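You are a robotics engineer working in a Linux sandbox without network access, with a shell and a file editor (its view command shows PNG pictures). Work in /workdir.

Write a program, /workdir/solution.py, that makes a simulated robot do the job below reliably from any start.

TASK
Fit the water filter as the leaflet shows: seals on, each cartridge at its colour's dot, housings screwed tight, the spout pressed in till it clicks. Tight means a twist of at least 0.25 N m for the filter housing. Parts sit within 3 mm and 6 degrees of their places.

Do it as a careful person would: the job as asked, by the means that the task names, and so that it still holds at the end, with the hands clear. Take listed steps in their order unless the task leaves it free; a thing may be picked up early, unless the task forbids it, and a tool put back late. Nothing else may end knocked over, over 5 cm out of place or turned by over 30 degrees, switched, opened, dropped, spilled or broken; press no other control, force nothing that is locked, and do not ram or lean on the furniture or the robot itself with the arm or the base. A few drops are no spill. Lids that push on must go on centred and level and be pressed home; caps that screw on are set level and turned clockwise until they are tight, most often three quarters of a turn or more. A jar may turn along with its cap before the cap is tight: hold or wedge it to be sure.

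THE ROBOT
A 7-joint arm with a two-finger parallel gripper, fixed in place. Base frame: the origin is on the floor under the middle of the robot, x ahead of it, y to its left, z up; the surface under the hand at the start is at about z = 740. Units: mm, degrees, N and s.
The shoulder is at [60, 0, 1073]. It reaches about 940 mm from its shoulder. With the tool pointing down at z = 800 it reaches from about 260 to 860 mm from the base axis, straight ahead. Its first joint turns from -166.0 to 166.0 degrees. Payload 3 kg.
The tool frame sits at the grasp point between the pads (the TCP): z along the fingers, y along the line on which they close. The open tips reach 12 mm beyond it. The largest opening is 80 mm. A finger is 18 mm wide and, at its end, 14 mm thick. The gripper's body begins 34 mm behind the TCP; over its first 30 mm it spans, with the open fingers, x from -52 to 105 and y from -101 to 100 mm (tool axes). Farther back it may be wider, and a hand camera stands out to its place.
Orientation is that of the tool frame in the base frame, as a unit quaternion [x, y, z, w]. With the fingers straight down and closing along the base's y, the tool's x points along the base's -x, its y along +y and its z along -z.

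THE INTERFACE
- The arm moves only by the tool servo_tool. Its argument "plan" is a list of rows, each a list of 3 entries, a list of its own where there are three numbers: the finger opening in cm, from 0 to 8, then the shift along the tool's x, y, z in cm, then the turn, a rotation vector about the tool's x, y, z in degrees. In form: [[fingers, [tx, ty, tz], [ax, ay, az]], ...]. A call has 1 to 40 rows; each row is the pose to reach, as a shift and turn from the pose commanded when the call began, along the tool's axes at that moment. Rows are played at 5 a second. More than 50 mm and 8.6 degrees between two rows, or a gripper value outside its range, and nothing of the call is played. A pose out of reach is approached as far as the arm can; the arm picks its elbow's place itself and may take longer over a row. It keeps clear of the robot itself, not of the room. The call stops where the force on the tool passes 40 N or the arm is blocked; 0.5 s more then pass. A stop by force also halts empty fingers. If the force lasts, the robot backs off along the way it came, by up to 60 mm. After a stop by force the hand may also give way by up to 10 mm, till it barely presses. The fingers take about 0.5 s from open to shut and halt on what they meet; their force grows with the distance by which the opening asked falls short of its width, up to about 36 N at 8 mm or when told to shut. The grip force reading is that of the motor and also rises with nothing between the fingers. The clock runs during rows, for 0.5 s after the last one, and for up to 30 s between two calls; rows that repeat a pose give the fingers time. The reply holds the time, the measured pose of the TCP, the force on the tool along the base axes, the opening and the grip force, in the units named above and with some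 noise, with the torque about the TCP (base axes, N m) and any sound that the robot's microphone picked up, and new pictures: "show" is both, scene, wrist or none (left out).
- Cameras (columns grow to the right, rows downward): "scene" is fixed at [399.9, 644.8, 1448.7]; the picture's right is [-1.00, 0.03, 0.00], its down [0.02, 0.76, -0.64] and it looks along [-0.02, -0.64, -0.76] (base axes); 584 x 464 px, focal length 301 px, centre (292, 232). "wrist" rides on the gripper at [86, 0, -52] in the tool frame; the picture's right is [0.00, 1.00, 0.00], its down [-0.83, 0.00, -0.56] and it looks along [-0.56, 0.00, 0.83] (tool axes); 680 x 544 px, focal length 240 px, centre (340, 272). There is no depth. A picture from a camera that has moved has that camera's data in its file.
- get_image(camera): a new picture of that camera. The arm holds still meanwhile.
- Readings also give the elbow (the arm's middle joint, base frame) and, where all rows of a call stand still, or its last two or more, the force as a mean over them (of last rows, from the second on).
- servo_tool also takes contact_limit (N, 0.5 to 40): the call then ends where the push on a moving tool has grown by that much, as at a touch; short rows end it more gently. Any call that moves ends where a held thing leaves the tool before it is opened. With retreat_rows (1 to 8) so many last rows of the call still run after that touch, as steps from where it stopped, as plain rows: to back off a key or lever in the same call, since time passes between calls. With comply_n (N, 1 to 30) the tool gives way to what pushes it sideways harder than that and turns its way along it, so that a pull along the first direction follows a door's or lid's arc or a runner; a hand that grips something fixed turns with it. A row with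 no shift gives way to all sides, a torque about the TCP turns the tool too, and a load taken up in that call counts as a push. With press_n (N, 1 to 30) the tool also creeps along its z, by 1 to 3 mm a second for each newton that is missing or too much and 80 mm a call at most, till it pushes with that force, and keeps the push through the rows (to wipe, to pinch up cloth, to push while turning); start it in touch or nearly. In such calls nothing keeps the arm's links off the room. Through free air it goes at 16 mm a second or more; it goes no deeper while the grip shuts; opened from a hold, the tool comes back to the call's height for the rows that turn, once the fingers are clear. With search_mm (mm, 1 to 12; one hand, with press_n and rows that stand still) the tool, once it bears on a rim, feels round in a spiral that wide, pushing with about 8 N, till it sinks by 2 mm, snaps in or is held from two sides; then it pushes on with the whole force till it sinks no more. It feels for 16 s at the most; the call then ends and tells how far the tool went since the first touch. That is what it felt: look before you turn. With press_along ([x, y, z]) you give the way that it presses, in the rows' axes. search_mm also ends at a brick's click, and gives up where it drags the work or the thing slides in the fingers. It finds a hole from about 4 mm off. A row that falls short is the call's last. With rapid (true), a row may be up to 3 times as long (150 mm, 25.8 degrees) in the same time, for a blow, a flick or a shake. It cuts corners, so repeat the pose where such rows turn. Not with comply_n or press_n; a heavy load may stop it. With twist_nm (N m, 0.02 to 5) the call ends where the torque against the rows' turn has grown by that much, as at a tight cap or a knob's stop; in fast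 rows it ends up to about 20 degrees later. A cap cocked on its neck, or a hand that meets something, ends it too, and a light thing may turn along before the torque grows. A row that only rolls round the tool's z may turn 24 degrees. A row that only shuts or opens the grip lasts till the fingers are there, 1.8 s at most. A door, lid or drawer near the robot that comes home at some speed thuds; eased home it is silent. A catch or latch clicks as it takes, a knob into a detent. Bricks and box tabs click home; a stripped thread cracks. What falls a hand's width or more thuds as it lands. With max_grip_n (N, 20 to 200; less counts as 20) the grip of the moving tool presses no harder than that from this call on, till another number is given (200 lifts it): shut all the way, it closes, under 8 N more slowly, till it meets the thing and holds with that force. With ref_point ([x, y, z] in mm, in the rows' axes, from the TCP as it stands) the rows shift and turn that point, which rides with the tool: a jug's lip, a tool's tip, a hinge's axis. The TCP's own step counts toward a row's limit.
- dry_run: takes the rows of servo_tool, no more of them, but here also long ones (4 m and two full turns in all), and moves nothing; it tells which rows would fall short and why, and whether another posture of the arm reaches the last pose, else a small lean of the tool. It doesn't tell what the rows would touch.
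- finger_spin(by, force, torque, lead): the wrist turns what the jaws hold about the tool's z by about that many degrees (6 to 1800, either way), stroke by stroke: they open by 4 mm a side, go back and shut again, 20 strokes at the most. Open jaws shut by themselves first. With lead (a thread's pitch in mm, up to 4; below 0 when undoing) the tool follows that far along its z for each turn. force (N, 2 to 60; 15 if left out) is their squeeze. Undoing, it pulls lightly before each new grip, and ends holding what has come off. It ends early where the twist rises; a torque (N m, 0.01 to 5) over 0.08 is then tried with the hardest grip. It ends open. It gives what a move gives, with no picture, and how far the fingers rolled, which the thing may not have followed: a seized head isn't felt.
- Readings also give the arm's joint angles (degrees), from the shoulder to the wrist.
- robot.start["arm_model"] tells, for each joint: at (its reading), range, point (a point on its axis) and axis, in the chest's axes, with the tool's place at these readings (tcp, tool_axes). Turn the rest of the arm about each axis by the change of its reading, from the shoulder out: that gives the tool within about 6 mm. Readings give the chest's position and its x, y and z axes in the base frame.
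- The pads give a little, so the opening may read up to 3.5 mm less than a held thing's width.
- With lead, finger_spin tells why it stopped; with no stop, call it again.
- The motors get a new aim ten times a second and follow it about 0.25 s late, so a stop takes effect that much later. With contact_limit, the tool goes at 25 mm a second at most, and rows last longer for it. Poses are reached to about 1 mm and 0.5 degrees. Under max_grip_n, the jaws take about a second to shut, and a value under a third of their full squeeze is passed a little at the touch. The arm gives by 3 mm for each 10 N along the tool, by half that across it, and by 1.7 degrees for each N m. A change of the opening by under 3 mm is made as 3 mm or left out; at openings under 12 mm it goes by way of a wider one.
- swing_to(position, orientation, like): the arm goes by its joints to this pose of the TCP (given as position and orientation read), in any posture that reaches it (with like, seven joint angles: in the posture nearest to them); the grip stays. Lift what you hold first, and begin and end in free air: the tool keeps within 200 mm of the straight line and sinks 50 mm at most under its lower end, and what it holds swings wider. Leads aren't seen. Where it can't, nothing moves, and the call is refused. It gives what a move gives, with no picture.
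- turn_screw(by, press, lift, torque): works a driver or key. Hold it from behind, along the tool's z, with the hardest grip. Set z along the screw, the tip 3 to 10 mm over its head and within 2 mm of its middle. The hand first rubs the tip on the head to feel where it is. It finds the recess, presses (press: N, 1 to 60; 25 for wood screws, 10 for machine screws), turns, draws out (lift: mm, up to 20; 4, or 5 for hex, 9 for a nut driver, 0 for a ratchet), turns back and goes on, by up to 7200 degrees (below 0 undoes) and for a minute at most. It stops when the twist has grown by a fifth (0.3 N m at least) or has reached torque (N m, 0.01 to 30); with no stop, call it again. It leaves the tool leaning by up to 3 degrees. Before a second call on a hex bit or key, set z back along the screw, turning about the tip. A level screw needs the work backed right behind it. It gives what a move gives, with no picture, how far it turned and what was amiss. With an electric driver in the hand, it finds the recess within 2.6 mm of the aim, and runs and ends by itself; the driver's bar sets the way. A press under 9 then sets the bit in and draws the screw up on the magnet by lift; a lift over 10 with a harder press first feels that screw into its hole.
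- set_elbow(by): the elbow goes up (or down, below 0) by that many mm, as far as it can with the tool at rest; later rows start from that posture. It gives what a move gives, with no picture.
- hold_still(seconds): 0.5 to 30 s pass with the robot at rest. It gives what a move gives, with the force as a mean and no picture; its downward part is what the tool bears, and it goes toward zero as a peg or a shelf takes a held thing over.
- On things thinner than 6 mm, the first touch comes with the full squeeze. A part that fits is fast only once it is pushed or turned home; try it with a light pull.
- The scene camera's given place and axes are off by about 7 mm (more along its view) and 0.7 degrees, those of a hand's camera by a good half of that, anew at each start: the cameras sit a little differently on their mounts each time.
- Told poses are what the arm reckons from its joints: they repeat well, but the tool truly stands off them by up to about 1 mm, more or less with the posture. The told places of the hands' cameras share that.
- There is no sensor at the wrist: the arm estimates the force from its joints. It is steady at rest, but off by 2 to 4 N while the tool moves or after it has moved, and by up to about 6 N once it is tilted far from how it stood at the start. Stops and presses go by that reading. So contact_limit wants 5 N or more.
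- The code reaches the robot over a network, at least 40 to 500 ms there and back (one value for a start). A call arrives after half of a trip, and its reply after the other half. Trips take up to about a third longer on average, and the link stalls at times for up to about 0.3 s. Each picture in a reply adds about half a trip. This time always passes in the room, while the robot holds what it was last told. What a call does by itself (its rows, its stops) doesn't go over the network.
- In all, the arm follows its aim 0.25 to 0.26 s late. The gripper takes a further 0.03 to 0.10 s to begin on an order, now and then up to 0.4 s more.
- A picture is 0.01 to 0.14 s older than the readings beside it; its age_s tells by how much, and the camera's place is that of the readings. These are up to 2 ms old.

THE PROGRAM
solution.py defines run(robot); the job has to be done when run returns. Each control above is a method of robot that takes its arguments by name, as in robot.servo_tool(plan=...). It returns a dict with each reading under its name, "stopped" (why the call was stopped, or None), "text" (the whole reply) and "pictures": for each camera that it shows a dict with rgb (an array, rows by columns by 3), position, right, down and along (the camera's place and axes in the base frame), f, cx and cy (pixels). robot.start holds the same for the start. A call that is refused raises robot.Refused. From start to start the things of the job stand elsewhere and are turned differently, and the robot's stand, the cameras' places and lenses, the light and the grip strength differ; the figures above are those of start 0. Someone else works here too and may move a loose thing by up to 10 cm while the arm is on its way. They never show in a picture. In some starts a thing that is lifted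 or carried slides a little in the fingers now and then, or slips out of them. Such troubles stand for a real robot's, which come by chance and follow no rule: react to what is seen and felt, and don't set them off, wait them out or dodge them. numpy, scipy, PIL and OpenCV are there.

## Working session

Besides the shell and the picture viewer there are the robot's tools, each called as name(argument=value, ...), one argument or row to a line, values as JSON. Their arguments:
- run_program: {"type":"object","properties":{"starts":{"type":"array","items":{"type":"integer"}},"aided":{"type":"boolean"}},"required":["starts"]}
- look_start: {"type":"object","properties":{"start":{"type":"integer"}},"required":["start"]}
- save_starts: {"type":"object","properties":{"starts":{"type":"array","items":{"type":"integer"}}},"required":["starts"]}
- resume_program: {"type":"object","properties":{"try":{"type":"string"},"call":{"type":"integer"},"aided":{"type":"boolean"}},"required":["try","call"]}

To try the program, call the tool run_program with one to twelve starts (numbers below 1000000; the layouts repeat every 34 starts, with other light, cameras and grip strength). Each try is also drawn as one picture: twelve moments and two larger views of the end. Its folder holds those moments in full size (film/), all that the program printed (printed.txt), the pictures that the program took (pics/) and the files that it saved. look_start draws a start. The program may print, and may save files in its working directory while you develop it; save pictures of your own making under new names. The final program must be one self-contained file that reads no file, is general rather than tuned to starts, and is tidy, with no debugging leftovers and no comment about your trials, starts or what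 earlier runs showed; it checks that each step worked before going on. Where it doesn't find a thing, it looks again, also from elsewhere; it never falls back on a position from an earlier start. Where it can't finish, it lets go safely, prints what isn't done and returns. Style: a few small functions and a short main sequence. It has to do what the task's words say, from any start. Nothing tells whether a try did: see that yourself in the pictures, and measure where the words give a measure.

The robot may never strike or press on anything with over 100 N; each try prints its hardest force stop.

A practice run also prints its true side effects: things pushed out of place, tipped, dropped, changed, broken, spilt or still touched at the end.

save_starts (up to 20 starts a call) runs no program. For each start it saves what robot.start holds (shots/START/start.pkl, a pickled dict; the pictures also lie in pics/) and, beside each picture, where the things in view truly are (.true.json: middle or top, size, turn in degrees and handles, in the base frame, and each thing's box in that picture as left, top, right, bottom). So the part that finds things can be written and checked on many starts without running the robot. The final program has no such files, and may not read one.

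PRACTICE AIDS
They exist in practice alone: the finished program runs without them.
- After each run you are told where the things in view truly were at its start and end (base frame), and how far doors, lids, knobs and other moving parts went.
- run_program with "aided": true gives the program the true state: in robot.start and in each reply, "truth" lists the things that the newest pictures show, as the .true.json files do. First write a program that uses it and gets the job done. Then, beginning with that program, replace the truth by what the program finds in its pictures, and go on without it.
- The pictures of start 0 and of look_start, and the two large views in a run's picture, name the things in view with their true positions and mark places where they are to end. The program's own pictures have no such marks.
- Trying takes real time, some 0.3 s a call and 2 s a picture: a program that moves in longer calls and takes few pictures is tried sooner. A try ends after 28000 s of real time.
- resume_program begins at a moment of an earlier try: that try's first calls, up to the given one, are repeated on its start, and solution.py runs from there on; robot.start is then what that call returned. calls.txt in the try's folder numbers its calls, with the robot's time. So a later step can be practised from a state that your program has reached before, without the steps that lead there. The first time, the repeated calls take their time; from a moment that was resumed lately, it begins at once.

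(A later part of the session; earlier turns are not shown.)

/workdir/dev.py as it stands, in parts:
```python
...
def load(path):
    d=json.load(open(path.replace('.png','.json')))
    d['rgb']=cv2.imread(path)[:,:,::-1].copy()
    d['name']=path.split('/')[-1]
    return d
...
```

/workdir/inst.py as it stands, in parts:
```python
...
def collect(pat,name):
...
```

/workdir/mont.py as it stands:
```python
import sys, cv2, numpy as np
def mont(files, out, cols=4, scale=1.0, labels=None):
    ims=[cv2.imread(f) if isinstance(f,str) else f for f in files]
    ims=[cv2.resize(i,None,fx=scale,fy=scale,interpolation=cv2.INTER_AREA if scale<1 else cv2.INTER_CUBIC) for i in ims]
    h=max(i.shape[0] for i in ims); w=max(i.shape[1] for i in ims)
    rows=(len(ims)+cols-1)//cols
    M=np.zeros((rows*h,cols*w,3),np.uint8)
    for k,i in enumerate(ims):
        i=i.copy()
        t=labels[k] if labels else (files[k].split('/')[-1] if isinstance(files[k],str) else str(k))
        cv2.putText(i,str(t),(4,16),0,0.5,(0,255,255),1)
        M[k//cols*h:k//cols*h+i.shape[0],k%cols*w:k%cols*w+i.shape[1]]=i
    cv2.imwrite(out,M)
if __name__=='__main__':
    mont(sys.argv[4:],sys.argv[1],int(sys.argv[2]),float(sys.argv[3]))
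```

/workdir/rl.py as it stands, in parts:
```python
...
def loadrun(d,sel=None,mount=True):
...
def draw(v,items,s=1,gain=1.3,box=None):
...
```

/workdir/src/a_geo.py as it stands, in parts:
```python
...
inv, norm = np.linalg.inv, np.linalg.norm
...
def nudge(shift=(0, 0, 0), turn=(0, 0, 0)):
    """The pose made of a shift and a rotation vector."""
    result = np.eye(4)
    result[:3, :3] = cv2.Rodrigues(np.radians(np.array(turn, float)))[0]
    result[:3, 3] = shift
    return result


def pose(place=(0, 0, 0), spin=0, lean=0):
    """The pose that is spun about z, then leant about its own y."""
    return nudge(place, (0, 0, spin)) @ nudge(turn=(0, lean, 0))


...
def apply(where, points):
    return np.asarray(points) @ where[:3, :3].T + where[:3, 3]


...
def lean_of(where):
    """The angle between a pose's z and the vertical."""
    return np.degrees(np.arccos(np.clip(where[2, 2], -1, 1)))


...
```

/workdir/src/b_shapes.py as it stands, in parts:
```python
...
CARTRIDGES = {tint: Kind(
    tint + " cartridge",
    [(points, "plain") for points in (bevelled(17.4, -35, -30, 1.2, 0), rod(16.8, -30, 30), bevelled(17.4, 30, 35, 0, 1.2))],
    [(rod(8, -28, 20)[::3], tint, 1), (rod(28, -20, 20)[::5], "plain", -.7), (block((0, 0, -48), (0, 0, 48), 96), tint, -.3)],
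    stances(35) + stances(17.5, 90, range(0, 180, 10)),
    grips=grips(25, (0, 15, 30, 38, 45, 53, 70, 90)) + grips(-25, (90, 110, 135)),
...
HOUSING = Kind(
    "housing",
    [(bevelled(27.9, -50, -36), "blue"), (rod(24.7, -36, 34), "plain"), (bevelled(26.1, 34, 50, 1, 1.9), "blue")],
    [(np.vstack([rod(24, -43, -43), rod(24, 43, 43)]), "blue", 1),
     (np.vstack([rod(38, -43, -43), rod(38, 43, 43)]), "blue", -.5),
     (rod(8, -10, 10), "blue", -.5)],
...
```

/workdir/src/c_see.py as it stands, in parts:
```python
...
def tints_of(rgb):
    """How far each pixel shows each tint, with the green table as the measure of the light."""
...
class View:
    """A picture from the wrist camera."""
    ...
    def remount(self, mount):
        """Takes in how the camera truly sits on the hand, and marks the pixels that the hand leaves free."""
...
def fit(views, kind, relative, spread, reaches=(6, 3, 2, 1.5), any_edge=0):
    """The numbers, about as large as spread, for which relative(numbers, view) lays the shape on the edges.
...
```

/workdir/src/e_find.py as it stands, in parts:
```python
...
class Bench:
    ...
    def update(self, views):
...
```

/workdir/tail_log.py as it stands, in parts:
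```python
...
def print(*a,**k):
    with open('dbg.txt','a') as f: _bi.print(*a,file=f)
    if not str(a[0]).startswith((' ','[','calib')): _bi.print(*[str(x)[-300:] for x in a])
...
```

```bash
cd /workdir && cat > t45.py <<'E'
from rl import *
L,V=loadrun('runs/021_start14',lambda k,n,N:110<n<200)
print([(v.n,round(v.opening)) for v in V])
H=[v for v in V if 30<v.opening<40]
ims=[]
for v in H[:2]+H[-4:]:
    t=min([t for t in v.truth if 'cartridge' in t['name']],key=lambda t:norm(t['centre']-v.tool[:3,3]))
    ims.append(draw(v,[],2,1.2,(190,220,490,544)))
cv2.imwrite('v/a.png',np.vstack([np.hstack(ims[:3]),np.hstack(ims[3:6])]))
E
export OMP_NUM_THREADS=1 OPENBLAS_NUM_THREADS=1; timeout 550 python t45.py; grep -h "held" runs/021*/dbg.txt | grep -v "left the" | awk '{print}' | cut -c1-100 | head -70
```

```text
[(113, 35), (119, 35), (125, 35), (131, 35), (137, 35), (141, 35), (147, 35), (153, 35), (157, 35), (165, 80), (167, 80), (169, 80), (171, 80), (173, 80), (175, 80), (178, 80), (190, 34), (196, 34)]
   held [ 0.8   0.27  0.69 -0.27 -0.22  0.02] 0.93 T[0.5 0.2 0.5] tilt 0/0
   held [-1.59  0.07  0.77  0.01  1.32  0.03] 0.92 T[-0.6 -0.7  0.3] tilt 0/1
   held [-0.57  0.81  0.41 -0.24  0.95  0.06] 0.91 T[ 0.6 -0.6  0.8] tilt 0/1
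   held [ 0.65  0.04  0.08 -0.06  0.14 -0.32] 0.75 T[-0.1 -0.5  0.6] tilt 91/91
   held [ 1.21 -0.47  0.49 -0.15 -0.3   0.04] 0.68 T[-0.6 -0.5  0.4] tilt 0/0
   held [-0.32  0.24 -0.45  0.07  0.48  0.03] 0.77 T[ 0.7 -0.4  0.5] tilt 0/0
   held [-0.25  0.06 -0.72  0.01  1.6  -0.06] 1.0 T[0.6 0.3 0.4] tilt 91/93
   held [ 1.84 -0.43  0.77 -0.2  -0.14  0.16] 0.77 T[-0.1 -0.6  0.3] tilt 0/0
   held [ 0.25  0.29 -0.13 -0.11  0.44 -0.08] 0.77 T[-0.1 -0.2 -0.2] tilt 0/0
   held [-0.28  0.19  0.95  0.01 -0.27  0.03] 0.72 T[ 0.  -0.2  0.7] tilt 91/91
   held [ 1.51 -0.44  1.57 -0.75 -0.22  1.62] 0.69 T[-0.1  0.1  0.6] tilt 1/2
   held [-0.5   0.14 -0.58 -0.11  0.59  0.22] 0.77 T[ 0.2  0.4 -0.9] tilt 0/1
   held [ 0.87  0.13 -7.92  0.32  2.85  0.1 ] 0.66 T[ 0.7  1.6 -7.9] tilt 0/3
   held [-2.26 -0.27  3.75  0.14  2.49  0.07] 0.56 T[ 0.4  0.5 -3.8] tilt 2/2
   held [ 1.18 -0.01  4.87 -0.21 -1.96  0.03] 0.89 T[-0.3  0.5  1.2] tilt 3/2
   held [-1.36 -0.12 -3.65  0.09  5.19  0.25] 0.63 T[-0.7  0.4 -3.1] tilt 1/5
   held [ 1.12 -0.12  3.09 -0.34 -3.1   0.1 ] 0.84 T[-0.7  0.1  0.9] tilt 4/3
   held [-0.01  0.23  0.08 -0.04  0.58  0.05] 0.82 T[-0.2  0.1  1. ] tilt 1/1
   held [  3.71  -0.3    8.73   0.2  -11.8   -0.08] 0.52 T[-2.  -1.1  9.2] tilt 2/12
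   held [ 0.92 -0.58 -0.39  0.21 -1.47 -0.2 ] 0.91 T[-0.6  0.2  0.6] tilt 1/1
   held [ 0.68 -0.38  5.34  0.04 -5.03  0.08] 0.61 T[-2.4  0.4  5.4] tilt 0/5
   held [-0.44  0.06 -1.18 -0.1   0.86  0.09] 0.66 T[-1.7  0.4  4.5] tilt 5/1
   held [ 0.32 -0.07  0.34  0.04  0.39  0.03] 0.66 T[-1.7  0.4  4.8] tilt 5/0
   held [ 1.11 -0.37  4.97  0.01 -3.88 -0.05] 0.69 T[-1.1 -0.5  4.9] tilt 1/3
   held [ 0.64 -0.1  -7.66 -0.02  3.6  -0.06] 0.6 T[ 0.3  1.8 -7.1] tilt 0/3
   held [-2.77 -0.34  4.11  0.39  2.15 -0.1 ] 0.62 T[-0.8  0.5 -3.9] tilt 3/2
   held [ 1.38  0.02  4.51 -0.39 -3.83  0.01] 0.76 T[-1.2 -0.9  1.3] tilt 5/4
   held [ 1.72 -0.52  1.29 -0.09 -0.01  0.35] 0.74 T[-0.5  0.4  0.7] tilt 1/1
   held [ 1.58  0.06  1.9   0.49 -0.7  -1.25] 0.7 T[ 0.3 -0.3  1.8] tilt 1/2
   held [-0.85 -0.21  0.63 -0.13  0.29 -0.1 ] 0.68 T[-1.2  0.2  0.1] tilt 0/0
   held [-2.45 -0.11  3.09  0.02 -2.42  0.04] 0.82 T[-1.  -0.7  1.7] tilt 91/89
   held [ 1.7  -0.06  0.98 -0.01 -0.2   0.24] 0.66 T[-0.1  0.6  1.3] tilt 0/0
   held [-0.77 -0.22  0.41 -0.19  0.4  -0.02] 0.63 T[-0.5 -0.1  0.9] tilt 0/0
   held [-0.55 -0.07  5.1   0.31 -1.32 -0.19] 0.61 T[0.5 0.9 4.9] tilt 0/1
   held [-2.01  0.32  0.98 -0.13  1.23 -0.11] 0.85 T[0.4 0.4 0.8] tilt 0/2
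   held [-1.29 -0.06  0.42  0.11  1.35  0.12] 0.95 T[0.7 0.4 0.9] tilt 1/1
   held [ 2.16 -0.71  0.67 -0.34 -0.3   1.04] 0.67 T[0.5 0.5 0.8] tilt 0/1
   held [-1.12 -0.    0.24 -0.31  0.52  0.14] 0.64 T[-0.1  0.8  1. ] tilt 1/1
   held [-0.28 -0.17  0.98 -0.01 -0.49  0.03] 0.75 T[1.4 0.1 0.6] tilt 91/91
   held [ 1.07 -0.79  0.97 -0.09  0.6   1.  ] 0.56 T[0.  0.6 0.6] tilt 0/1
   held [-0.66  0.02  0.2  -0.01  0.54 -0.05] 0.7 T[ 0.3 -0.1  0.8] tilt 1/0
   held [ 1.96  0.46  0.16 -0.1  -0.59  0.61] 0.66 T[0.6 0.7 0.4] tilt 0/1
   held [-0.33  0.15 -0.27  0.05  0.42  0.09] 0.8 T[0.3 0.3 0.6] tilt 0/0
   held [ 0.38  0.12  0.58  0.02 -0.1  -0.02] 0.89 T[-0.3  0.   0.6] tilt 0/0
   held [ 0.46  0.09  4.47  0.09 -3.72  0.02] 0.69 T[0.7 0.1 4.7] tilt 0/4
   held [-0.64 -0.26  0.71  0.02 -0.07 -0.03] 0.94 T[0.3 0.5 0.9] tilt 0/0
   held [-10.15  -0.35  10.1   -0.05   6.87  -0.07] 0.63 T[ 3.5 -6.6  7.7] tilt 0/7
   held [ 1.45 -0.51  0.66 -0.34 -0.27  0.09] 0.76 T[ 0.4 -0.7  0.6] tilt 0/0
   held [ 1.92  0.07 -0.28 -0.16 -0.22  0.19] 0.76 T[-0.5  0.6  0.4] tilt 0/0
   held [ 2.61  0.01  0.66 -0.1  -0.43  0.16] 0.76 T[-0.5 -0.1  0.4] tilt 1/1
   held [-0.82  0.45 -0.09  0.32  0.47  0.  ] 0.67 T[0.2 0.8 0.7] tilt 0/0
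   held [-0.41  0.41 -0.15 -0.04 -0.48 -0.19] 0.82 T[-0.1  0.3  0.3] tilt 91/90
   held [ 1.03  0.16  0.23  0.15 -0.19 -0.34] 0.69 T[0.8 0.3 0.8] tilt 0/0
   held [-0.31  0.1   0.44 -0.01  0.64  0.11] 0.75 T[-0.4  0.6  0.2] tilt 0/0
   held [-0.14  0.05  0.8  -0.11  0.28  0.02] 0.94 T[-0.3 -0.9  0.2] tilt 0/0
   held [ 0.69 -0.27  4.82 -0.1  -4.01 -0.09] 0.71 T[-0.3 -0.1  4.3] tilt 0/4
   held [-0.82 -0.32  0.69 -0.13  0.47  0.06] 0.9 T[ 0.1 -0.3  0.5] tilt 1/0
   held [-0.65 -0.05 -0.07 -0.27  0.47 -0.  ] 0.74 T[-0.3 -0.2  0.5] tilt 1/1
   held [ 0.14 -0.37  0.43 -0.   -0.06  0.32] 0.81 T[-0.1  0.9  0.4] tilt 91/91
   held [ 1.13 -0.38 -0.55 -0.04  0.09  0.84] 0.66 T[-0.   0.   0.3] tilt 0/1
   held [-0.16 -0.03 -0.14 -0.09  0.6   0.06] 0.83 T[-0.3 -0.1  0.3] tilt 0/0
   held [-0.06 -0.35  0.72  0.01  0.04  0.33] 0.84 T[0.1 0.8 0.3] tilt 91/91
   held [ 1.35  0.09 -0.82  0.2  -0.34  0.38] 0.78 T[0.3 0.2 0.3] tilt 0/0
   held [-0.77  0.01  0.05  0.22  0.62 -0.18] 0.78 T[-0.5 -0.7  0.1] tilt 0/0
   held [-1.31 -0.03  1.2  -0.05  1.16 -0.  ] 0.89 T[ 0.1 -0.6  1.2] tilt 0/1
   held [-3.15 -0.01  1.22  0.17  1.35  0.03] 0.88 T[-0.5 -1.9  0.9] tilt 0/1
   held [ 0.12  0.2   0.57 -0.   -0.55 -0.02] 0.93 T[-0.1 -0.8  0.2] tilt 0/1
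   held [-0.47  0.16 -0.05  0.27  0.26 -0.33] 0.63 T[ 0.1 -0.3  0. ] tilt 0/0
   held [-0.45  0.04  0.18 -0.3  -0.57 -0.1 ] 0.76 T[-0.3 -0.7  0.4] tilt 91/91
   held [ 1.31 -0.76  2.   -0.07 -0.26 -0.12] 0.7 T[-0.6 -0.8  1.1] tilt 0/0
```

View /workdir/v/a.png

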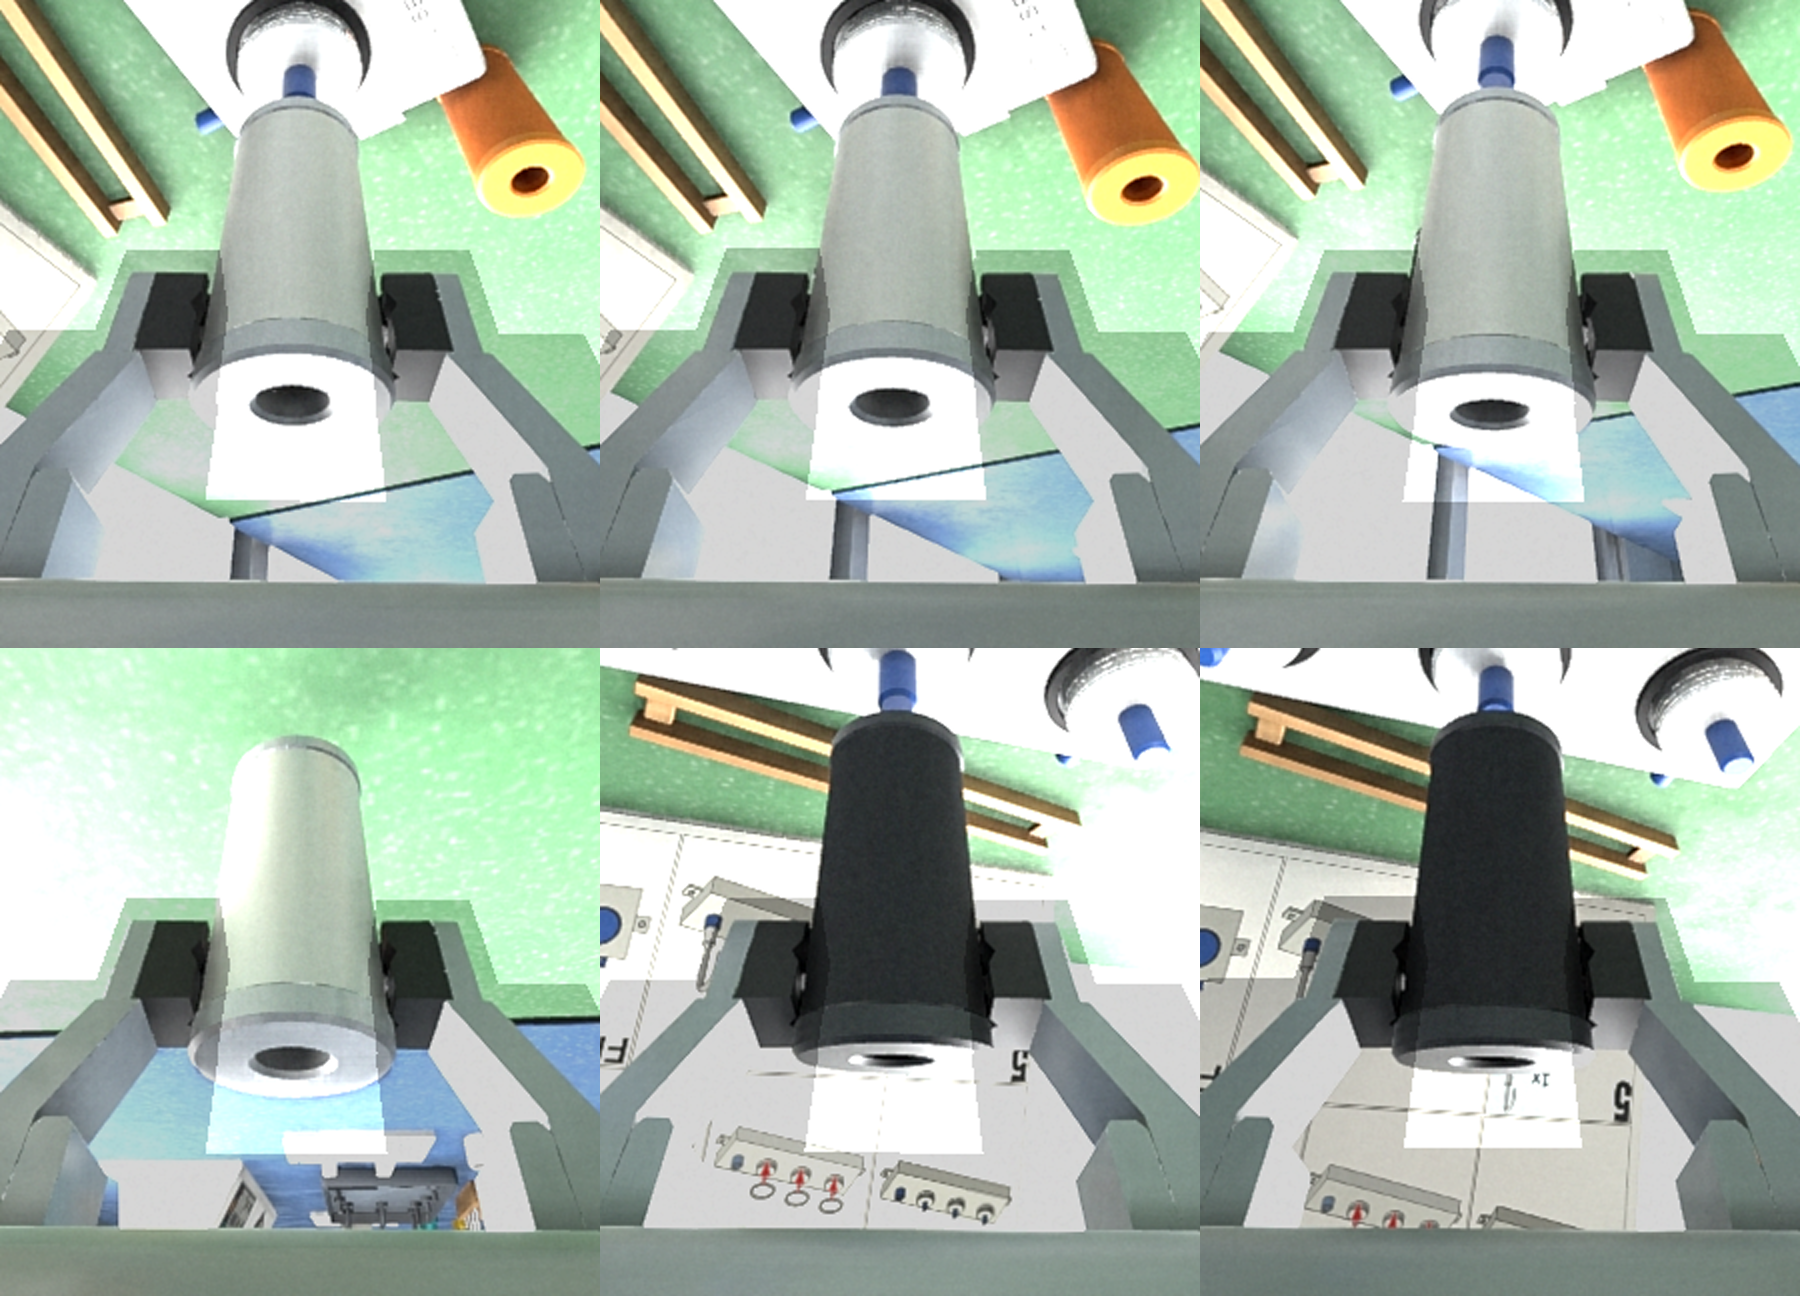

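```bash
cd /workdir && cat inst.py; ls runs | tr '\n' ' '; python - <<'E'
import pickle
L=pickle.load(open('/workdir/runs/021_start14/log.pkl','rb'))
print(L['log'][112]['truth'][0])
E
```

```text
"""dev: collect close views of parts with rough poses: (tag, kindname, view, pose)"""
from rl import *
import re
def truth_pose(t,v):
    k=t['name'].split()[-1]; c=np.array(t['centre'],float)
    if t['tilt']>150: return pose(c,0,180)
    if t['tilt']>45:
        if k=='housing': c[2]=767.2 if c[2]<769 else c[2]; return pose(c,t['yaw'],91.1)
        return pose(c,t['yaw'],90)
    return pose(c)
def collect(pat,name):
    out=[]
    for d in sorted(glob.glob(pat)):
        L=pickle.load(open(d+'/log.pkl','rb')); log=L['log']; want={}
        for n,e in enumerate(log,1):
            if 'wrist' not in e['pictures'] or n<27: continue
            tool=toolof(e); T=[t for t in e['truth'] if t['name'].endswith(name)]
            if not T: continue
            t=min(T,key=lambda t:norm(apply(inv(tool),t['centre'])[:2])+.3*abs(apply(inv(tool),t['centre'])[2])); rel=apply(inv(tool),t['centre'])
            shut=e['args']['plan'][-1][0]==0
            if shut and norm(rel)<60: want[n]=('held' if t['centre'][2]>792 else 'grip',t)
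            elif not shut and abs(rel[1])<30 and 50<rel[2]<130 and abs(rel[0])<50: want[n]=('seated' if t['centre'][2]>800 or (name=='seal' and t['centre'][2]>765) else 'close',t)
        L,V=loadrun(d,lambda k,n,N:n in want)
        for v in V: out.append((want[v.n][0],d[5:]+'#%d'%v.n,want[v.n][1],v,truth_pose(want[v.n][1],v)))
    return out
002_start1 004_start0 005_start0 006_start0 007_start0 008_start0 009_start0 010_start0 011_start0 012_start0 013_start0 014_start1 014_start13 014_start2 014_start30 014_start4 014_start8 015_start0 015_start1 015_start13 015_start2 015_start3 015_start30 015_start31 015_start4 016_start0 016_start4 017_start0 017_start1 017_start2 017_start3 017_start5 017_start6 017_start7 017_start8 018_start0 018_start6 018_start8 019_start0 019_start10 019_start11 019_start5 019_start6 019_start9 020_start0 020_start1 020_start10 020_start15 020_start19 020_start20 020_start21 020_start33 020_start4 020_start6 020_start7 020_start8 021_start12 021_start14 021_start16 021_start30 021_start4 021_start6 {'name': 'black seal', 'centre': [688.0, 56.0, 772.0], 'size': [54.0, 54.0, 4.0], 'yaw': -119.0, 'tilt': 0, 'foot_top_z': [770.0, 774.0]}
```

```bash
cd /workdir && cat ev.py | head -30; export OMP_NUM_THREADS=1 OPENBLAS_NUM_THREADS=1; timeout 550 python ev.py 'runs/02[1]*' | cut -c1-160 | head -50
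```

```text
"""events from an aided log: jumps of things that the hand does not explain"""
import sys,glob,pickle,numpy as np
from scipy.spatial.transform import Rotation as R
np.set_printoptions(precision=1,suppress=True,linewidth=170)
for d in sorted(glob.glob(sys.argv[1])):
    L=pickle.load(open(d+'/log.pkl','rb'))['log']; print('==',d)
    prev=None
    for n,e in enumerate(L,1):
        T=e.get('truth') or []; p=np.array(e['position']); M=R.from_quat(e['orientation']).as_matrix()
        shut=e['call']=='servo_tool' and e['args']['plan'][-1][0]==0
        if shut and T:
            c=[t for t in T if t['name'].split()[-1] in('seal','cartridge','housing','spout')]
            if prev: c=[t for t in c if t['name']==prev[0]]
            if not c: continue
            t=min(c,key=lambda t:np.linalg.norm(t['centre']-p)); rel=M.T@(t['centre']-p)
            if prev and np.linalg.norm(rel-prev[1])>1.8: print(' #%d'%n,t['name'],'rel',prev[1],'->',rel,'tilt',prev[2],t['tilt'],'w',e['width'],'rows',len(e['args']['plan']),'z',p[2],(e['stopped'] or '')[:60])
            prev=(t['name'],rel,t['tilt'])
        else: prev=None
== runs/021_start12
== runs/021_start14
== runs/021_start16
== runs/021_start30
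 #228 filter housing rel [ 0.4  0.6 39.1] -> [102.9 -79.7 181.3] tilt 0 94 w 0.0 rows 14 z 952.8 stopped in row 3: the held thing left the tool; the commande
 #229 filter housing rel [102.9 -79.7 181.3] -> [101.5 -78.2 185. ] tilt 94 91 w 0.0 rows 2 z 952.8 
== runs/021_start4
== runs/021_start6
```

```bash
cd /workdir && export OMP_NUM_THREADS=1 OPENBLAS_NUM_THREADS=1; timeout 550 python ev.py 'runs/01[4-9]*' | grep -v "w 0.0\|==" | cut -c1-130 | head -30
cat > mkheld.py <<'E'
from inst import *
D=[]
for name in ('cartridge','housing'):
    for tag,id,t,v,p in collect('runs/01[789]*',name)+collect('runs/021*',name):
        if tag=='held' and (t['tilt']<=1 or (t['tilt']>=89 and t['tilt']<=92)):
            if t['tilt']>45: p=pose(t['centre'],t['yaw'],t['tilt'])
            v.rgb=v.rgb.astype(np.uint8); v.tints=None; v.truth=None; v.free=None
            D.append((id,t['name'],v.__dict__,p))
pickle.dump(D,open('held.pkl','wb')); print(len(D),sum('cart' in d[1] for d in D))
E
timeout 550 python mkheld.py
```

```text
Traceback (most recent call last):
  File "/workdir/ev.py", line 6, in <module>
    L=pickle.load(open(d+'/log.pkl','rb'))['log']; print('==',d)
      ~~~~~~~~~~~~~~~~~~~~~~~~~~~~~~~~~~~~^^^^^^^
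TypeError: list indices must be integers or slices, not str
bash:  5553 Killed                     timeout 550 python mkheld.py
```

```bash
cd /workdir && export OMP_NUM_THREADS=1 OPENBLAS_NUM_THREADS=1; timeout 550 python ev.py 'runs/01[5-9]*' | grep -v "w 0.0\|==" | cut -c1-130 | head -30
cat > mkheld.py <<'E'
from inst import *
D=[]
for d in sorted(glob.glob('runs/01[789]*')+glob.glob('runs/02[1-9]*')):
  for name in ('cartridge','housing'):
    try: C=collect(d,name)
    except Exception as e: print(d,e); continue
    for tag,id,t,v,p in C:
        if tag=='held' and (t['tilt']<=1 or (t['tilt']>=89 and t['tilt']<=92)):
            if t['tilt']>45: p=pose(t['centre'],t['yaw'],t['tilt'])
            D.append((id,t['name'],dict(file=v.file,tool=v.tool,told=v.told,camera=v.camera,focal=v.focal,centre=v.centre,opening=v.opening),p))
pickle.dump(D,open('held.pkl','wb')); print(len(D),sum('cart' in d[1] for d in D))
E
timeout 550 python mkheld.py
```

```text
 #64 black seal rel [ -0.2 -25.2   5.4] -> [ -0.7 -24.7   7.4] tilt 0 4 w 5.4 rows 7 z 846.5 
 #157 orange cartridge rel [ 0.9 -0.4 24.2] -> [  6.6  21.2 157.7] tilt 0 0 w 19.1 rows 11 z 934.6 stopped in row 4: the held thin
 #290 filter housing rel [-40.5   0.1   0.9] -> [-40.5  -0.1   4.2] tilt 91 87 w 51.6 rows 3 z 856.4 
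 #296 filter housing rel [-39.7  -0.1   4.7] -> [-40.3  -0.5   0.4] tilt 85 91 w 51.6 rows 13 z 768.3 
 #393 spout rel [ 0.4 -0.4 65.2] -> [ 1.7 -1.1 61.8] tilt 0 1 w 7.8 rows 10 z 902.8 
 #394 spout rel [ 1.7 -1.1 61.8] -> [ 1.1  0.  60.4] tilt 1 0 w 7.8 rows 10 z 901.4 
 #385 spout rel [ 0.4 -0.4 65.6] -> [-0.1  2.6 63.9] tilt 0 3 w 8.2 rows 10 z 923.9 
 #392 spout rel [ 0.   1.6 63.7] -> [ 1.7  4.  61.8] tilt 3 4 w 8.2 rows 10 z 921.8 
 #399 spout rel [ 1.4  4.8 60.9] -> [ 2.6  6.  59.6] tilt 5 6 w 8.2 rows 10 z 920.6 
 #404 spout rel [ 2.4  3.5 59.6] -> [ 4.1 -1.  59.1] tilt 4 1 w 8.0 rows 20 z 918.2 
 #410 spout rel [ 3.7 -0.7 59.5] -> [-0.   1.2 59.2] tilt 1 4 w 8.0 rows 10 z 896.2 
 #417 spout rel [-0.4  2.8 59.9] -> [-4.1  4.2 59.5] tilt 4 8 w 8.0 rows 10 z 894.4 
 #418 spout rel [-4.1  4.2 59.5] -> [-2.7  2.2 59.7] tilt 8 6 w 7.8 rows 1 z 912.6 
 #423 spout rel [-3.7  2.3 60.4] -> [ -4.6 -21.3  54.9] tilt 6 22 w 9.0 rows 10 z 856.3 stopped in row 10: it sank and bears again
 #165 orange cartridge rel [ 0.8 -0.1 25.2] -> [-137.3   76.9  175.8] tilt 0 90 w 11.0 rows 11 z 934.4 stopped in row 5: the held 
 #262 filter housing rel [42.8  0.   0.4] -> [42.8 -1.  16. ] tilt 91 98 w 55.5 rows 3 z 858.7 
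 #263 filter housing rel [42.8 -1.  16. ] -> [41.3 -0.5 24. ] tilt 98 108 w 54.5 rows 11 z 857.5 
 #267 filter housing rel [41.  -0.8 24.3] -> [43.8 -0.4 11.3] tilt 108 91 w 54.2 rows 13 z 778.9 stopped in row 7: the force on th
 #400 spout rel [ 0.6 -0.7 64.3] -> [ 0.9 -1.  60.2] tilt 1 0 w 8.0 rows 10 z 901.2 
173 59
```

```bash
cd /workdir && cat > t46.py <<'E'
from rl import *
from multiprocessing import Pool
D=pickle.load(open('held.pkl','rb'))
def mk(d):
    v=View.__new__(View); v.__dict__.update(d); v.rgb=cv2.imread(d['file'])[:,:,::-1].astype(np.float32); v.tints=tints_of(v.rgb); v.remount(inv(d['told'])@d['camera']); return v
SP=np.array([6,.7,6,.7,8,1])
def f(v,kind,p0,reaches,spread=SP):
    slid=lambda x: nudge(x[:3],x[3:])@p0
    x,s=fit([v],kind,lambda x,view: inv(view.camera)@view.tool@slid(x),spread,reaches,any_edge=.3)
    return slid(x),s
def V0(v,kind,p0):
    p,s=f(v,kind,p0,(30,30,20,12,7,4,2,1.5)); return p if s>.55 else p0,s
def V1(v,kind,p0):
    a,sa=f(v,kind,p0,(4,3,2,1.5),np.array([1,.7,1,.7,1,1]))
    b,sb=f(v,kind,p0,(30,30,20,12,7,4,2,1.5))
    return (b,sb) if sb>max(.55,sa+.1) else (a,sa)
def V2(v,kind,p0):
    a,sa=f(v,kind,p0,(4,3,2,1.5),np.array([1,.7,1,.7,1,1]))
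    b,sb=max((f(v,kind,p0,r) for r in ((30,30,20,12,7,4,2,1.5),(12,7,4,2,1.5))),key=lambda r:r[1])
    return (b,sb) if sb>max(.55,sa+.1) else (a,sa)
def one(a):
    i,names=a
    id,name,d,p=D[i]; v=mk(d); kind=HOUSING if 'hous' in name else CARTRIDGES[name.split()[0]]
    rel=inv(v.tool)@p; rng=np.random.default_rng(i); out=[]
    L=50 if kind is HOUSING else 35
    for slide in (nudge(rng.normal(0,.5,3)),nudge(inv(v.tool)[:3,:3]@(0,0,-4)*-1),nudge(turn=(0,rng.choice([-7,7]),0))):
        for n in names:
            q,s=globals()[n](v,kind,slide@rel); w=v.tool@q
            e=apply(w,(0,0,-L))-apply(p,(0,0,-L)); out.append((norm(e[:2]),abs(e[2]),s))
    return out
if __name__=='__main__':
    names=sys.argv[1:]
    with Pool(2) as P: R=np.array(P.map(one,[(i,names) for i in range(len(D))])).reshape(len(D),3,len(names),3)
    cart=np.array(['cart' in d[1] for d in D]); up=np.array([lean_of(d[3])<45 for d in D])
    for tag,m in (('cart',cart),('hous up',~cart&up),('hous lying',~cart&~up)):
        for j,n in enumerate(names):
            print(tag,m.sum(),n,' | '.join('xy>2: %d z>2.5: %d med %.2f'%((R[m,k,j,0]>2).sum(),(R[m,k,j,1]>2.5).sum(),np.median(R[m,k,j,0])) for k in range(3)))
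    np.save('r46.npy',R)
E
export OMP_NUM_THREADS=1 OPENBLAS_NUM_THREADS=1; time timeout 550 python t46.py V0 V1 V2
```

```text
cart 59 V0 xy>2: 8 z>2.5: 9 med 0.95 | xy>2: 7 z>2.5: 7 med 0.95 | xy>2: 10 z>2.5: 8 med 0.94
cart 59 V1 xy>2: 1 z>2.5: 0 med 0.76 | xy>2: 5 z>2.5: 10 med 0.95 | xy>2: 11 z>2.5: 5 med 0.95
cart 59 V2 xy>2: 1 z>2.5: 1 med 0.76 | xy>2: 4 z>2.5: 9 med 0.95 | xy>2: 6 z>2.5: 3 med 0.82
hous up 87 V0 xy>2: 2 z>2.5: 1 med 0.80 | xy>2: 2 z>2.5: 1 med 0.78 | xy>2: 2 z>2.5: 1 med 0.77
hous up 87 V1 xy>2: 1 z>2.5: 0 med 0.72 | xy>2: 2 z>2.5: 1 med 0.82 | xy>2: 2 z>2.5: 1 med 0.77
hous up 87 V2 xy>2: 1 z>2.5: 0 med 0.72 | xy>2: 2 z>2.5: 0 med 0.82 | xy>2: 3 z>2.5: 0 med 0.77
hous lying 27 V0 xy>2: 2 z>2.5: 1 med 0.63 | xy>2: 2 z>2.5: 22 med 0.00 | xy>2: 1 z>2.5: 13 med 0.25
hous lying 27 V1 xy>2: 2 z>2.5: 0 med 0.74 | xy>2: 2 z>2.5: 22 med 0.40 | xy>2: 1 z>2.5: 12 med 0.49
hous lying 27 V2 xy>2: 2 z>2.5: 0 med 0.74 | xy>2: 2 z>2.5: 21 med 0.40 | xy>2: 1 z>2.5: 12 med 0.49
real	0m30.529s
user	0m58.913s
sys	0m0.802s
```

```bash
cd /workdir && grep -n -B9 -A3 "reads 0.0" runs/021_start14/dbg.txt | cut -c1-175; grep -n "choose hou\|take hou" runs/021_start14/dbg.txt | cut -c1-150
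```

```text
99-   support 0.79
100-   take housing [ 597.12 -189.16  767.2 ] moved [-0.09  0.12  0.  ] T[-0.1 -0.8 -0.2] tilt 91/91
101-   carry at 740
102-   held [ 1.72 -0.52  1.29 -0.09 -0.01  0.35] 0.74 T[-0.5  0.4  0.7] tilt 1/1
103-   #280 servo_tool [ 555.  -215.6  830.4] 52.5 stopped in row 13: the force on the tool changed by as much as was asked; the commanded po 
104-   lowered [ 0.05 -0.76 -0.61] [-2.4, -2.5, 1.9] T[-0.6  0.3  0.6] tilt 0/0
105-   choose hou 0 0/0/38 0/0/40
106-   support 0.81
107-   take housing [ 555.07 -215.24  790.  ] moved [-0.41 -0.74  0.  ] T[-0.1  0.2  0. ] tilt 0/0
108:A try failed: the grip on the housing reads 0.0 mm
109-   spout in stand [np.float32(0.38)]
110-[309] housing
111-   choose hou 57 46/0/291 45/0/107
98:   choose hou 64 36/0/104 54/0/113
100:   take housing [ 597.12 -189.16  767.2 ] moved [-0.09  0.12  0.  ] T[-0.1 -0.8 -0.2] tilt 91/91
105:   choose hou 0 0/0/38 0/0/40
107:   take housing [ 555.07 -215.24  790.  ] moved [-0.41 -0.74  0.  ] T[-0.1  0.2  0. ] tilt 0/0
111:   choose hou 57 46/0/291 45/0/107
113:   take housing [ 553.91 -145.77  767.2 ] moved [-0.53 -0.88  0.  ] T[-0.9  0.8 -0.2] tilt 91/91
118:   choose hou 0 0/0/47 0/0/47
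120:   take housing [ 515.08 -289.58  790.  ] moved [-1.08 -0.8   0.  ] T[-0.1  0.6  0. ] tilt 0/0
127:   choose hou 57 46/0/294 45/0/107
128:   choose hou 54 36/0/66 54/0/122
129:   choose hou 89 36/0/295 54/0/122
130:   choose hou 59 36/0/65 54/0/122
131:   choose hou 57 46/0/295 45/0/107
132:   choose hou 91 36/0/65 54/0/122
133:   choose hou 56 46/0/294 45/0/109
134:   choose hou 86 36/0/66 54/0/109
135:   choose hou 56 46/0/294 45/0/109
136:   choose hou 53 46/0/66 45/0/109
137:   choose hou 57 46/0/293 45/0/109
138:   choose hou 4 1/0/34 1/0/74
140:   take housing [ 744.17 -184.48  767.2 ] moved [-0.17 -0.85  0.  ] T[ 0.8  0.5 -0.2] tilt 91/91
144:   choose hou 86 36/0/66 54/0/113
146:   take housing [ 567.3  -175.08  767.2 ] moved [-3.17  0.85  0.  ] T[-0.3  0.1 -0.2] tilt 91/91
151:   choose hou 0 0/0/38 0/0/40
153:   take housing [ 484.96 -332.62  790.  ] moved [-0.35 -0.1   0.  ] T[ 0.  -0.4  0. ] tilt 0/0
161:   choose hou 57 46/0/294 45/0/110
162:   choose hou 54 36/0/66 54/0/125
163:   choose hou 89 36/0/295 54/0/125
164:   choose hou 59 36/0/65 54/0/125
165:   choose hou 57 46/0/295 45/0/110
166:   choose hou 99 36/0/65 54/0/125
170:   choose hou 57 46/0/294 45/0/110
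171:   choose hou 54 36/0/66 54/0/125
172:   choose hou 90 36/0/295 54/0/125
173:   choose hou 59 36/0/65 54/0/125
174:   choose hou 57 46/0/295 45/0/110
175:   choose hou 99 36/0/65 54/0/125
179:   choose hou 57 46/0/294 45/0/110
180:   choose hou 54 36/0/66 54/0/125
181:   choose hou 90 36/0/295 54/0/125
182:   choose hou 59 36/0/65 54/0/125
183:   choose hou 57 46/0/295 45/0/110
184:   choose hou 99 36/0/65 54/0/125
188:   choose hou 57 46/0/294 45/0/110
189:   choose hou 54 36/0/66 54/0/125
190:   choose hou 90 36/0/295 54/0/125
191:   choose hou 59 36/0/65 54/0/125
192:   choose hou 57 46/0/295 45/0/110
193:   choose hou 99 36/0/65 54/0/125
197:   choose hou 57 46/0/294 45/0/110
198:   choose hou 54 36/0/66 54/0/125
199:   choose hou 89 36/0/295 54/0/125
200:   choose hou 59 36/0/65 54/0/125
201:   choose hou 57 46/0/295 45/0/110
202:   choose hou 100 36/0/65 54/0/125
206:   choose hou 57 46/0/294 45/0/111
207:   choose hou 54 36/0/66 54/0/126
208:   choose hou 90 36/0/295 54/0/126
209:   choose hou 59 36/0/65 54/0/126
210:   choose hou 57 46/0/295 45/0/111
211:   choose hou 100 36/0/65 54/0/126
215:   choose hou 57 46/0/294 45/0/110
216:   choose hou 54 36/0/66 54/0/125
217:   choose hou 90 36/0/295 54/0/125
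218:   choose hou 59 36/0/65 54/0/125
219:   choose hou 57 46/0/295 45/0/110
220:   choose hou 99 36/0/65 54/0/125
```

```bash
cd /workdir && python - <<'E'
import pickle,numpy as np
L=pickle.load(open('runs/021_start14/log.pkl','rb'))['log']
for n in range(281,298):
    e=L[n-1]; T=[(t['centre'],t['tilt']) for t in e['truth'] if 'hous' in t['name'] and abs(t['centre'][0]-555)<15]
    print(n,e['call'],round(e['t'],1),e['position'],e['width'],e['force'],e.get('heard'),len(e['args'].get('plan',[])),T)
E
```

```text
281 servo_tool 425.1 [554.0, -215.1, 830.3] 68.4 [-1.9, -2.1, 2.6] None 3 [([555.0, -215.0, 790.0], 0)]
282 servo_tool 426.1 [554.1, -277.0, 872.3] 68.4 [-0.9, 0.7, 1.2] None 2 [([555.0, -215.0, 790.0], 0)]
283 servo_tool 427.9 [554.0, -276.7, 960.7] 80.1 [-1.6, -0.3, 0.9] None 3 [([555.0, -215.0, 790.0], 0)]
284 swing_to 431.0 [555.1, -214.1, 959.8] 80.1 [-1.4, -1.2, -0.7] None 0 [([555.0, -215.0, 790.0], 0)]
285 servo_tool 432.0 [556.2, -215.0, 904.9] 80.1 [-1.8, -1.2, 1.8] None 2 [([555.0, -215.0, 790.0], 0)]
286 servo_tool 433.0 [556.0, -215.0, 904.7] 80.1 [-2.0, -1.3, 1.6] None 2 [([555.0, -215.0, 790.0], 0)]
287 servo_tool 434.9 [555.4, -215.0, 874.1] 80.1 [-1.7, -3.1, 1.7] None 1 [([553.0, -145.0, 767.0], 91)]
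288 servo_tool 438.4 [554.5, -214.5, 828.6] 80.1 [-1.4, 0.0, 0.6] None 10 [([553.0, -145.0, 767.0], 91)]
289 servo_tool 439.1 [555.3, -215.9, 828.7] 80.1 [-0.9, -0.2, -0.1] None 1 [([553.0, -145.0, 767.0], 91)]
290 servo_tool 439.9 [555.4, -214.8, 829.5] 80.1 [-1.5, 0.0, 0.3] None 1 [([553.0, -145.0, 767.0], 91)]
291 servo_tool 440.7 [555.0, -216.1, 829.2] 80.1 [-2.5, -0.7, -0.8] None 1 [([553.0, -145.0, 767.0], 91)]
292 servo_tool 442.2 [555.2, -215.5, 829.0] 0.0 [-2.0, -1.0, -0.6] None 3 [([553.0, -145.0, 767.0], 91)]
293 servo_tool 443.2 [555.2, -215.5, 829.0] 0.0 [-1.9, -1.1, -0.4] None 2 [([553.0, -145.0, 767.0], 91)]
294 servo_tool 444.9 [555.2, -215.5, 829.0] 0.0 [-2.0, -1.0, -0.5] None 5 [([553.0, -145.0, 767.0], 91)]
295 servo_tool 446.2 [555.2, -215.5, 829.0] 15.9 [-2.0, -1.0, -0.5] None 3 [([553.0, -145.0, 767.0], 91)]
296 servo_tool 447.2 [554.3, -216.3, 904.2] 15.9 [-0.6, -0.9, -0.1] None 2 [([553.0, -145.0, 767.0], 91)]
297 servo_tool 448.2 [554.2, -216.3, 959.5] 80.1 [-2.1, -0.4, 0.7] None 2 [([553.0, -145.0, 767.0], 91)]
```

```bash
cd /workdir && grep -n -B2 -A3 "REFUSED" runs/021_start30/dbg.txt | cut -c1-150; grep -l REFUSED runs/0*/dbg.txt; python - <<'E'
import pickle,numpy as np
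L=pickle.load(open('runs/021_start30/log.pkl','rb'))['log']
for n in range(452,475):
    e=L[n-1]
    if e['call']=='swing_to': print(n,e['call'],round(e['t'],1),e['position'],e['joint angles'],np.round(e['args']['like']))
E
```

```text
163-   take spout [323.47 792.92 747.  ] moved [-0.27  0.07  0.  ] T[60.1  0.8  0.4] tilt 1/1 yaw 176.5
164-A try failed: the spout is not where it was
165:REFUSED swing_to it found no way there; nothing moved
166-A try failed: it found no way there; nothing moved
167-   spout in stand [np.float32(0.46)]
168-[483] spout
runs/020_start1/dbg.txt
runs/020_start20/dbg.txt
runs/020_start21/dbg.txt
runs/020_start6/dbg.txt
runs/020_start7/dbg.txt
runs/020_start8/dbg.txt
runs/021_start30/dbg.txt
452 swing_to 1080.8 [246.0, 756.3, 959.8] [74.3, 52.2, 3.4, 54.9, -2.8, 73.1, -128.1] [  76.   52.   -0.   56.    0.   73. -129.]
455 swing_to 1085.3 [334.2, 769.2, 959.7] [73.0, 44.7, -2.1, 76.4, -16.7, 35.6, -94.5] [ 74.  45.  -4.  77. -15.  35. -95.]
460 swing_to 1093.7 [-349.3, 568.1, 1030.0] [121.7, 20.2, 4.5, 103.1, -2.7, 38.8, -178.1] [ 126.   20.   -0.  103.    0.   39. -180.]
462 swing_to 1097.0 [-32.2, 693.0, 1029.3] [97.7, 20.0, -0.1, 103.4, -0.1, 38.6, -180.0] [  98.   20.   -0.  103.    0.   39. -180.]
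464 swing_to 1101.1 [369.5, 628.1, 1029.7] [66.9, 20.2, -3.4, 103.1, 1.7, 38.7, -181.1] [  64.   20.   -0.  103.    0.   39. -180.]
466 swing_to 1108.7 [267.7, 421.4, 1029.9] [64.4, -10.4, -0.5, 136.9, -0.4, 53.5, 0.3] [ 64. -10.   0. 137.   0.  54.   0.]
468 swing_to 1112.3 [-3.3, 465.9, 1029.7] [95.0, -10.4, 2.7, 136.8, 0.3, 53.6, -0.3] [ 98. -10.   0. 137.   0.  54.   0.]
472 swing_to 1122.8 [14.6, 698.5, 1029.4] [94.6, 20.2, -0.9, 103.1, 0.2, 38.8, -179.8] [  94.   20.   -0.  103.    0.   39. -180.]
474 swing_to 1126.2 [348.5, 637.6, 1030.1] [65.8, 20.0, -0.2, 103.2, 0.5, 38.7, -180.5] [  66.   20.   -0.  103.    0.   39. -180.]
```

```bash
cd /workdir && grep -h -B1 "REFUSED" runs/020*/dbg.txt | cut -c1-150 | head -20; cat x_stick.py | head -30
```

```text
  cyc 25 3 w 4.2 lifted 20.0 1 after 0.0 0 rel -2.1 0.9
REFUSED servo_tool row 2 steps farther than a row can; nothing moved
--
  cyc 0 1 w 5.3 lifted 20.0 0 after 0.0 0 rel -0.1 1.0
REFUSED servo_tool row 2 steps farther than a row can; nothing moved
--
  cyc 0 3 w 5.5 lifted 22.0 0 after 0.0 0 rel 0.0 1.0
REFUSED servo_tool row 2 steps farther than a row can; nothing moved
--
  remedy 0 0.0
REFUSED servo_tool row 2 steps farther than a row can; nothing moved
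--
REFUSED servo_tool row 2 steps farther than a row can; nothing moved
--
  cyc 0 1 w 5.4 lifted 20.0 1 after 0.0 0 rel -0.1 1.0
REFUSED servo_tool row 2 steps farther than a row can; nothing moved

def experiment(robot):
    arm = Arm(robot)
    def seals(): return [t for t in arm.reply['truth'] if t['name'].endswith('seal')]
    c0 = np.mean([t['centre'] for t in seals()], 0)
    arm.look_from(downward(arm.polar(bearing(c0 - arm.shoulder), 620, 1000), bearing(c0 - arm.shoulder)))
    rest = [t for t in arm.reply['truth'] if t['name'].endswith('rest')][0]
    c0 = np.array(rest['centre'], float)
    def ring(): return min(seals(), key=lambda t: norm(np.array(t['centre'])[:2] - c0[:2]))
    spin = min((rest['yaw'] + 90, rest['yaw'] - 90), key=lambda s: pose(spin=s)[:3, 0] @ c0)
    arm.opening = 20
    arm.hover(pose(ring()['centre'], spin) @ nudge((0, 24.5, 0)) @ downward((0, 0, 60), 0))
    arm.look()
    rng = np.random.default_rng(int(abs(c0[1])))
    for cycle, (tilt, deep) in product(range(12), [(0, 3), (0, 1), (15, 3), (25, 3), (25, 5)]):
        c = np.array(ring()['centre'], float); c[2] = 754
        t = np.radians(tilt)
        grip = nudge((0, 24.5, 0)) @ downward((0, 0, 12 * np.cos(t) + 9 * np.sin(t) - deep), 0, -tilt)
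        tool = pose(c, spin) @ grip
        arm.opening = 20
        arm.move(raised(tool, 15), tool); arm.settle(tool)
        arm.jaws(0, max_grip_n=20); w = arm.width
        arm.play([raised(tool, 10), raised(tool, 20)] + [raised(tool, 20)] * 2)
        r1 = ring(); rel = apply(inv(pose(c, spin)), r1['centre'])
        down = pose(c + (*(c0[:2] - c[:2]).clip(-1, 1), 0), spin + rng.uniform(2, 9)) @ grip
        back = raised(down, 5)
        arm.play([raised(tool, 10), back, back])
        arm.opening = 12
        out = nudge((arm.tool[:3, 3] - c) * (1, 1, 0) / 8) @ arm.tool
        arm.play([out] * 4 + [raised(out, 8), raised(out, 16)])
```

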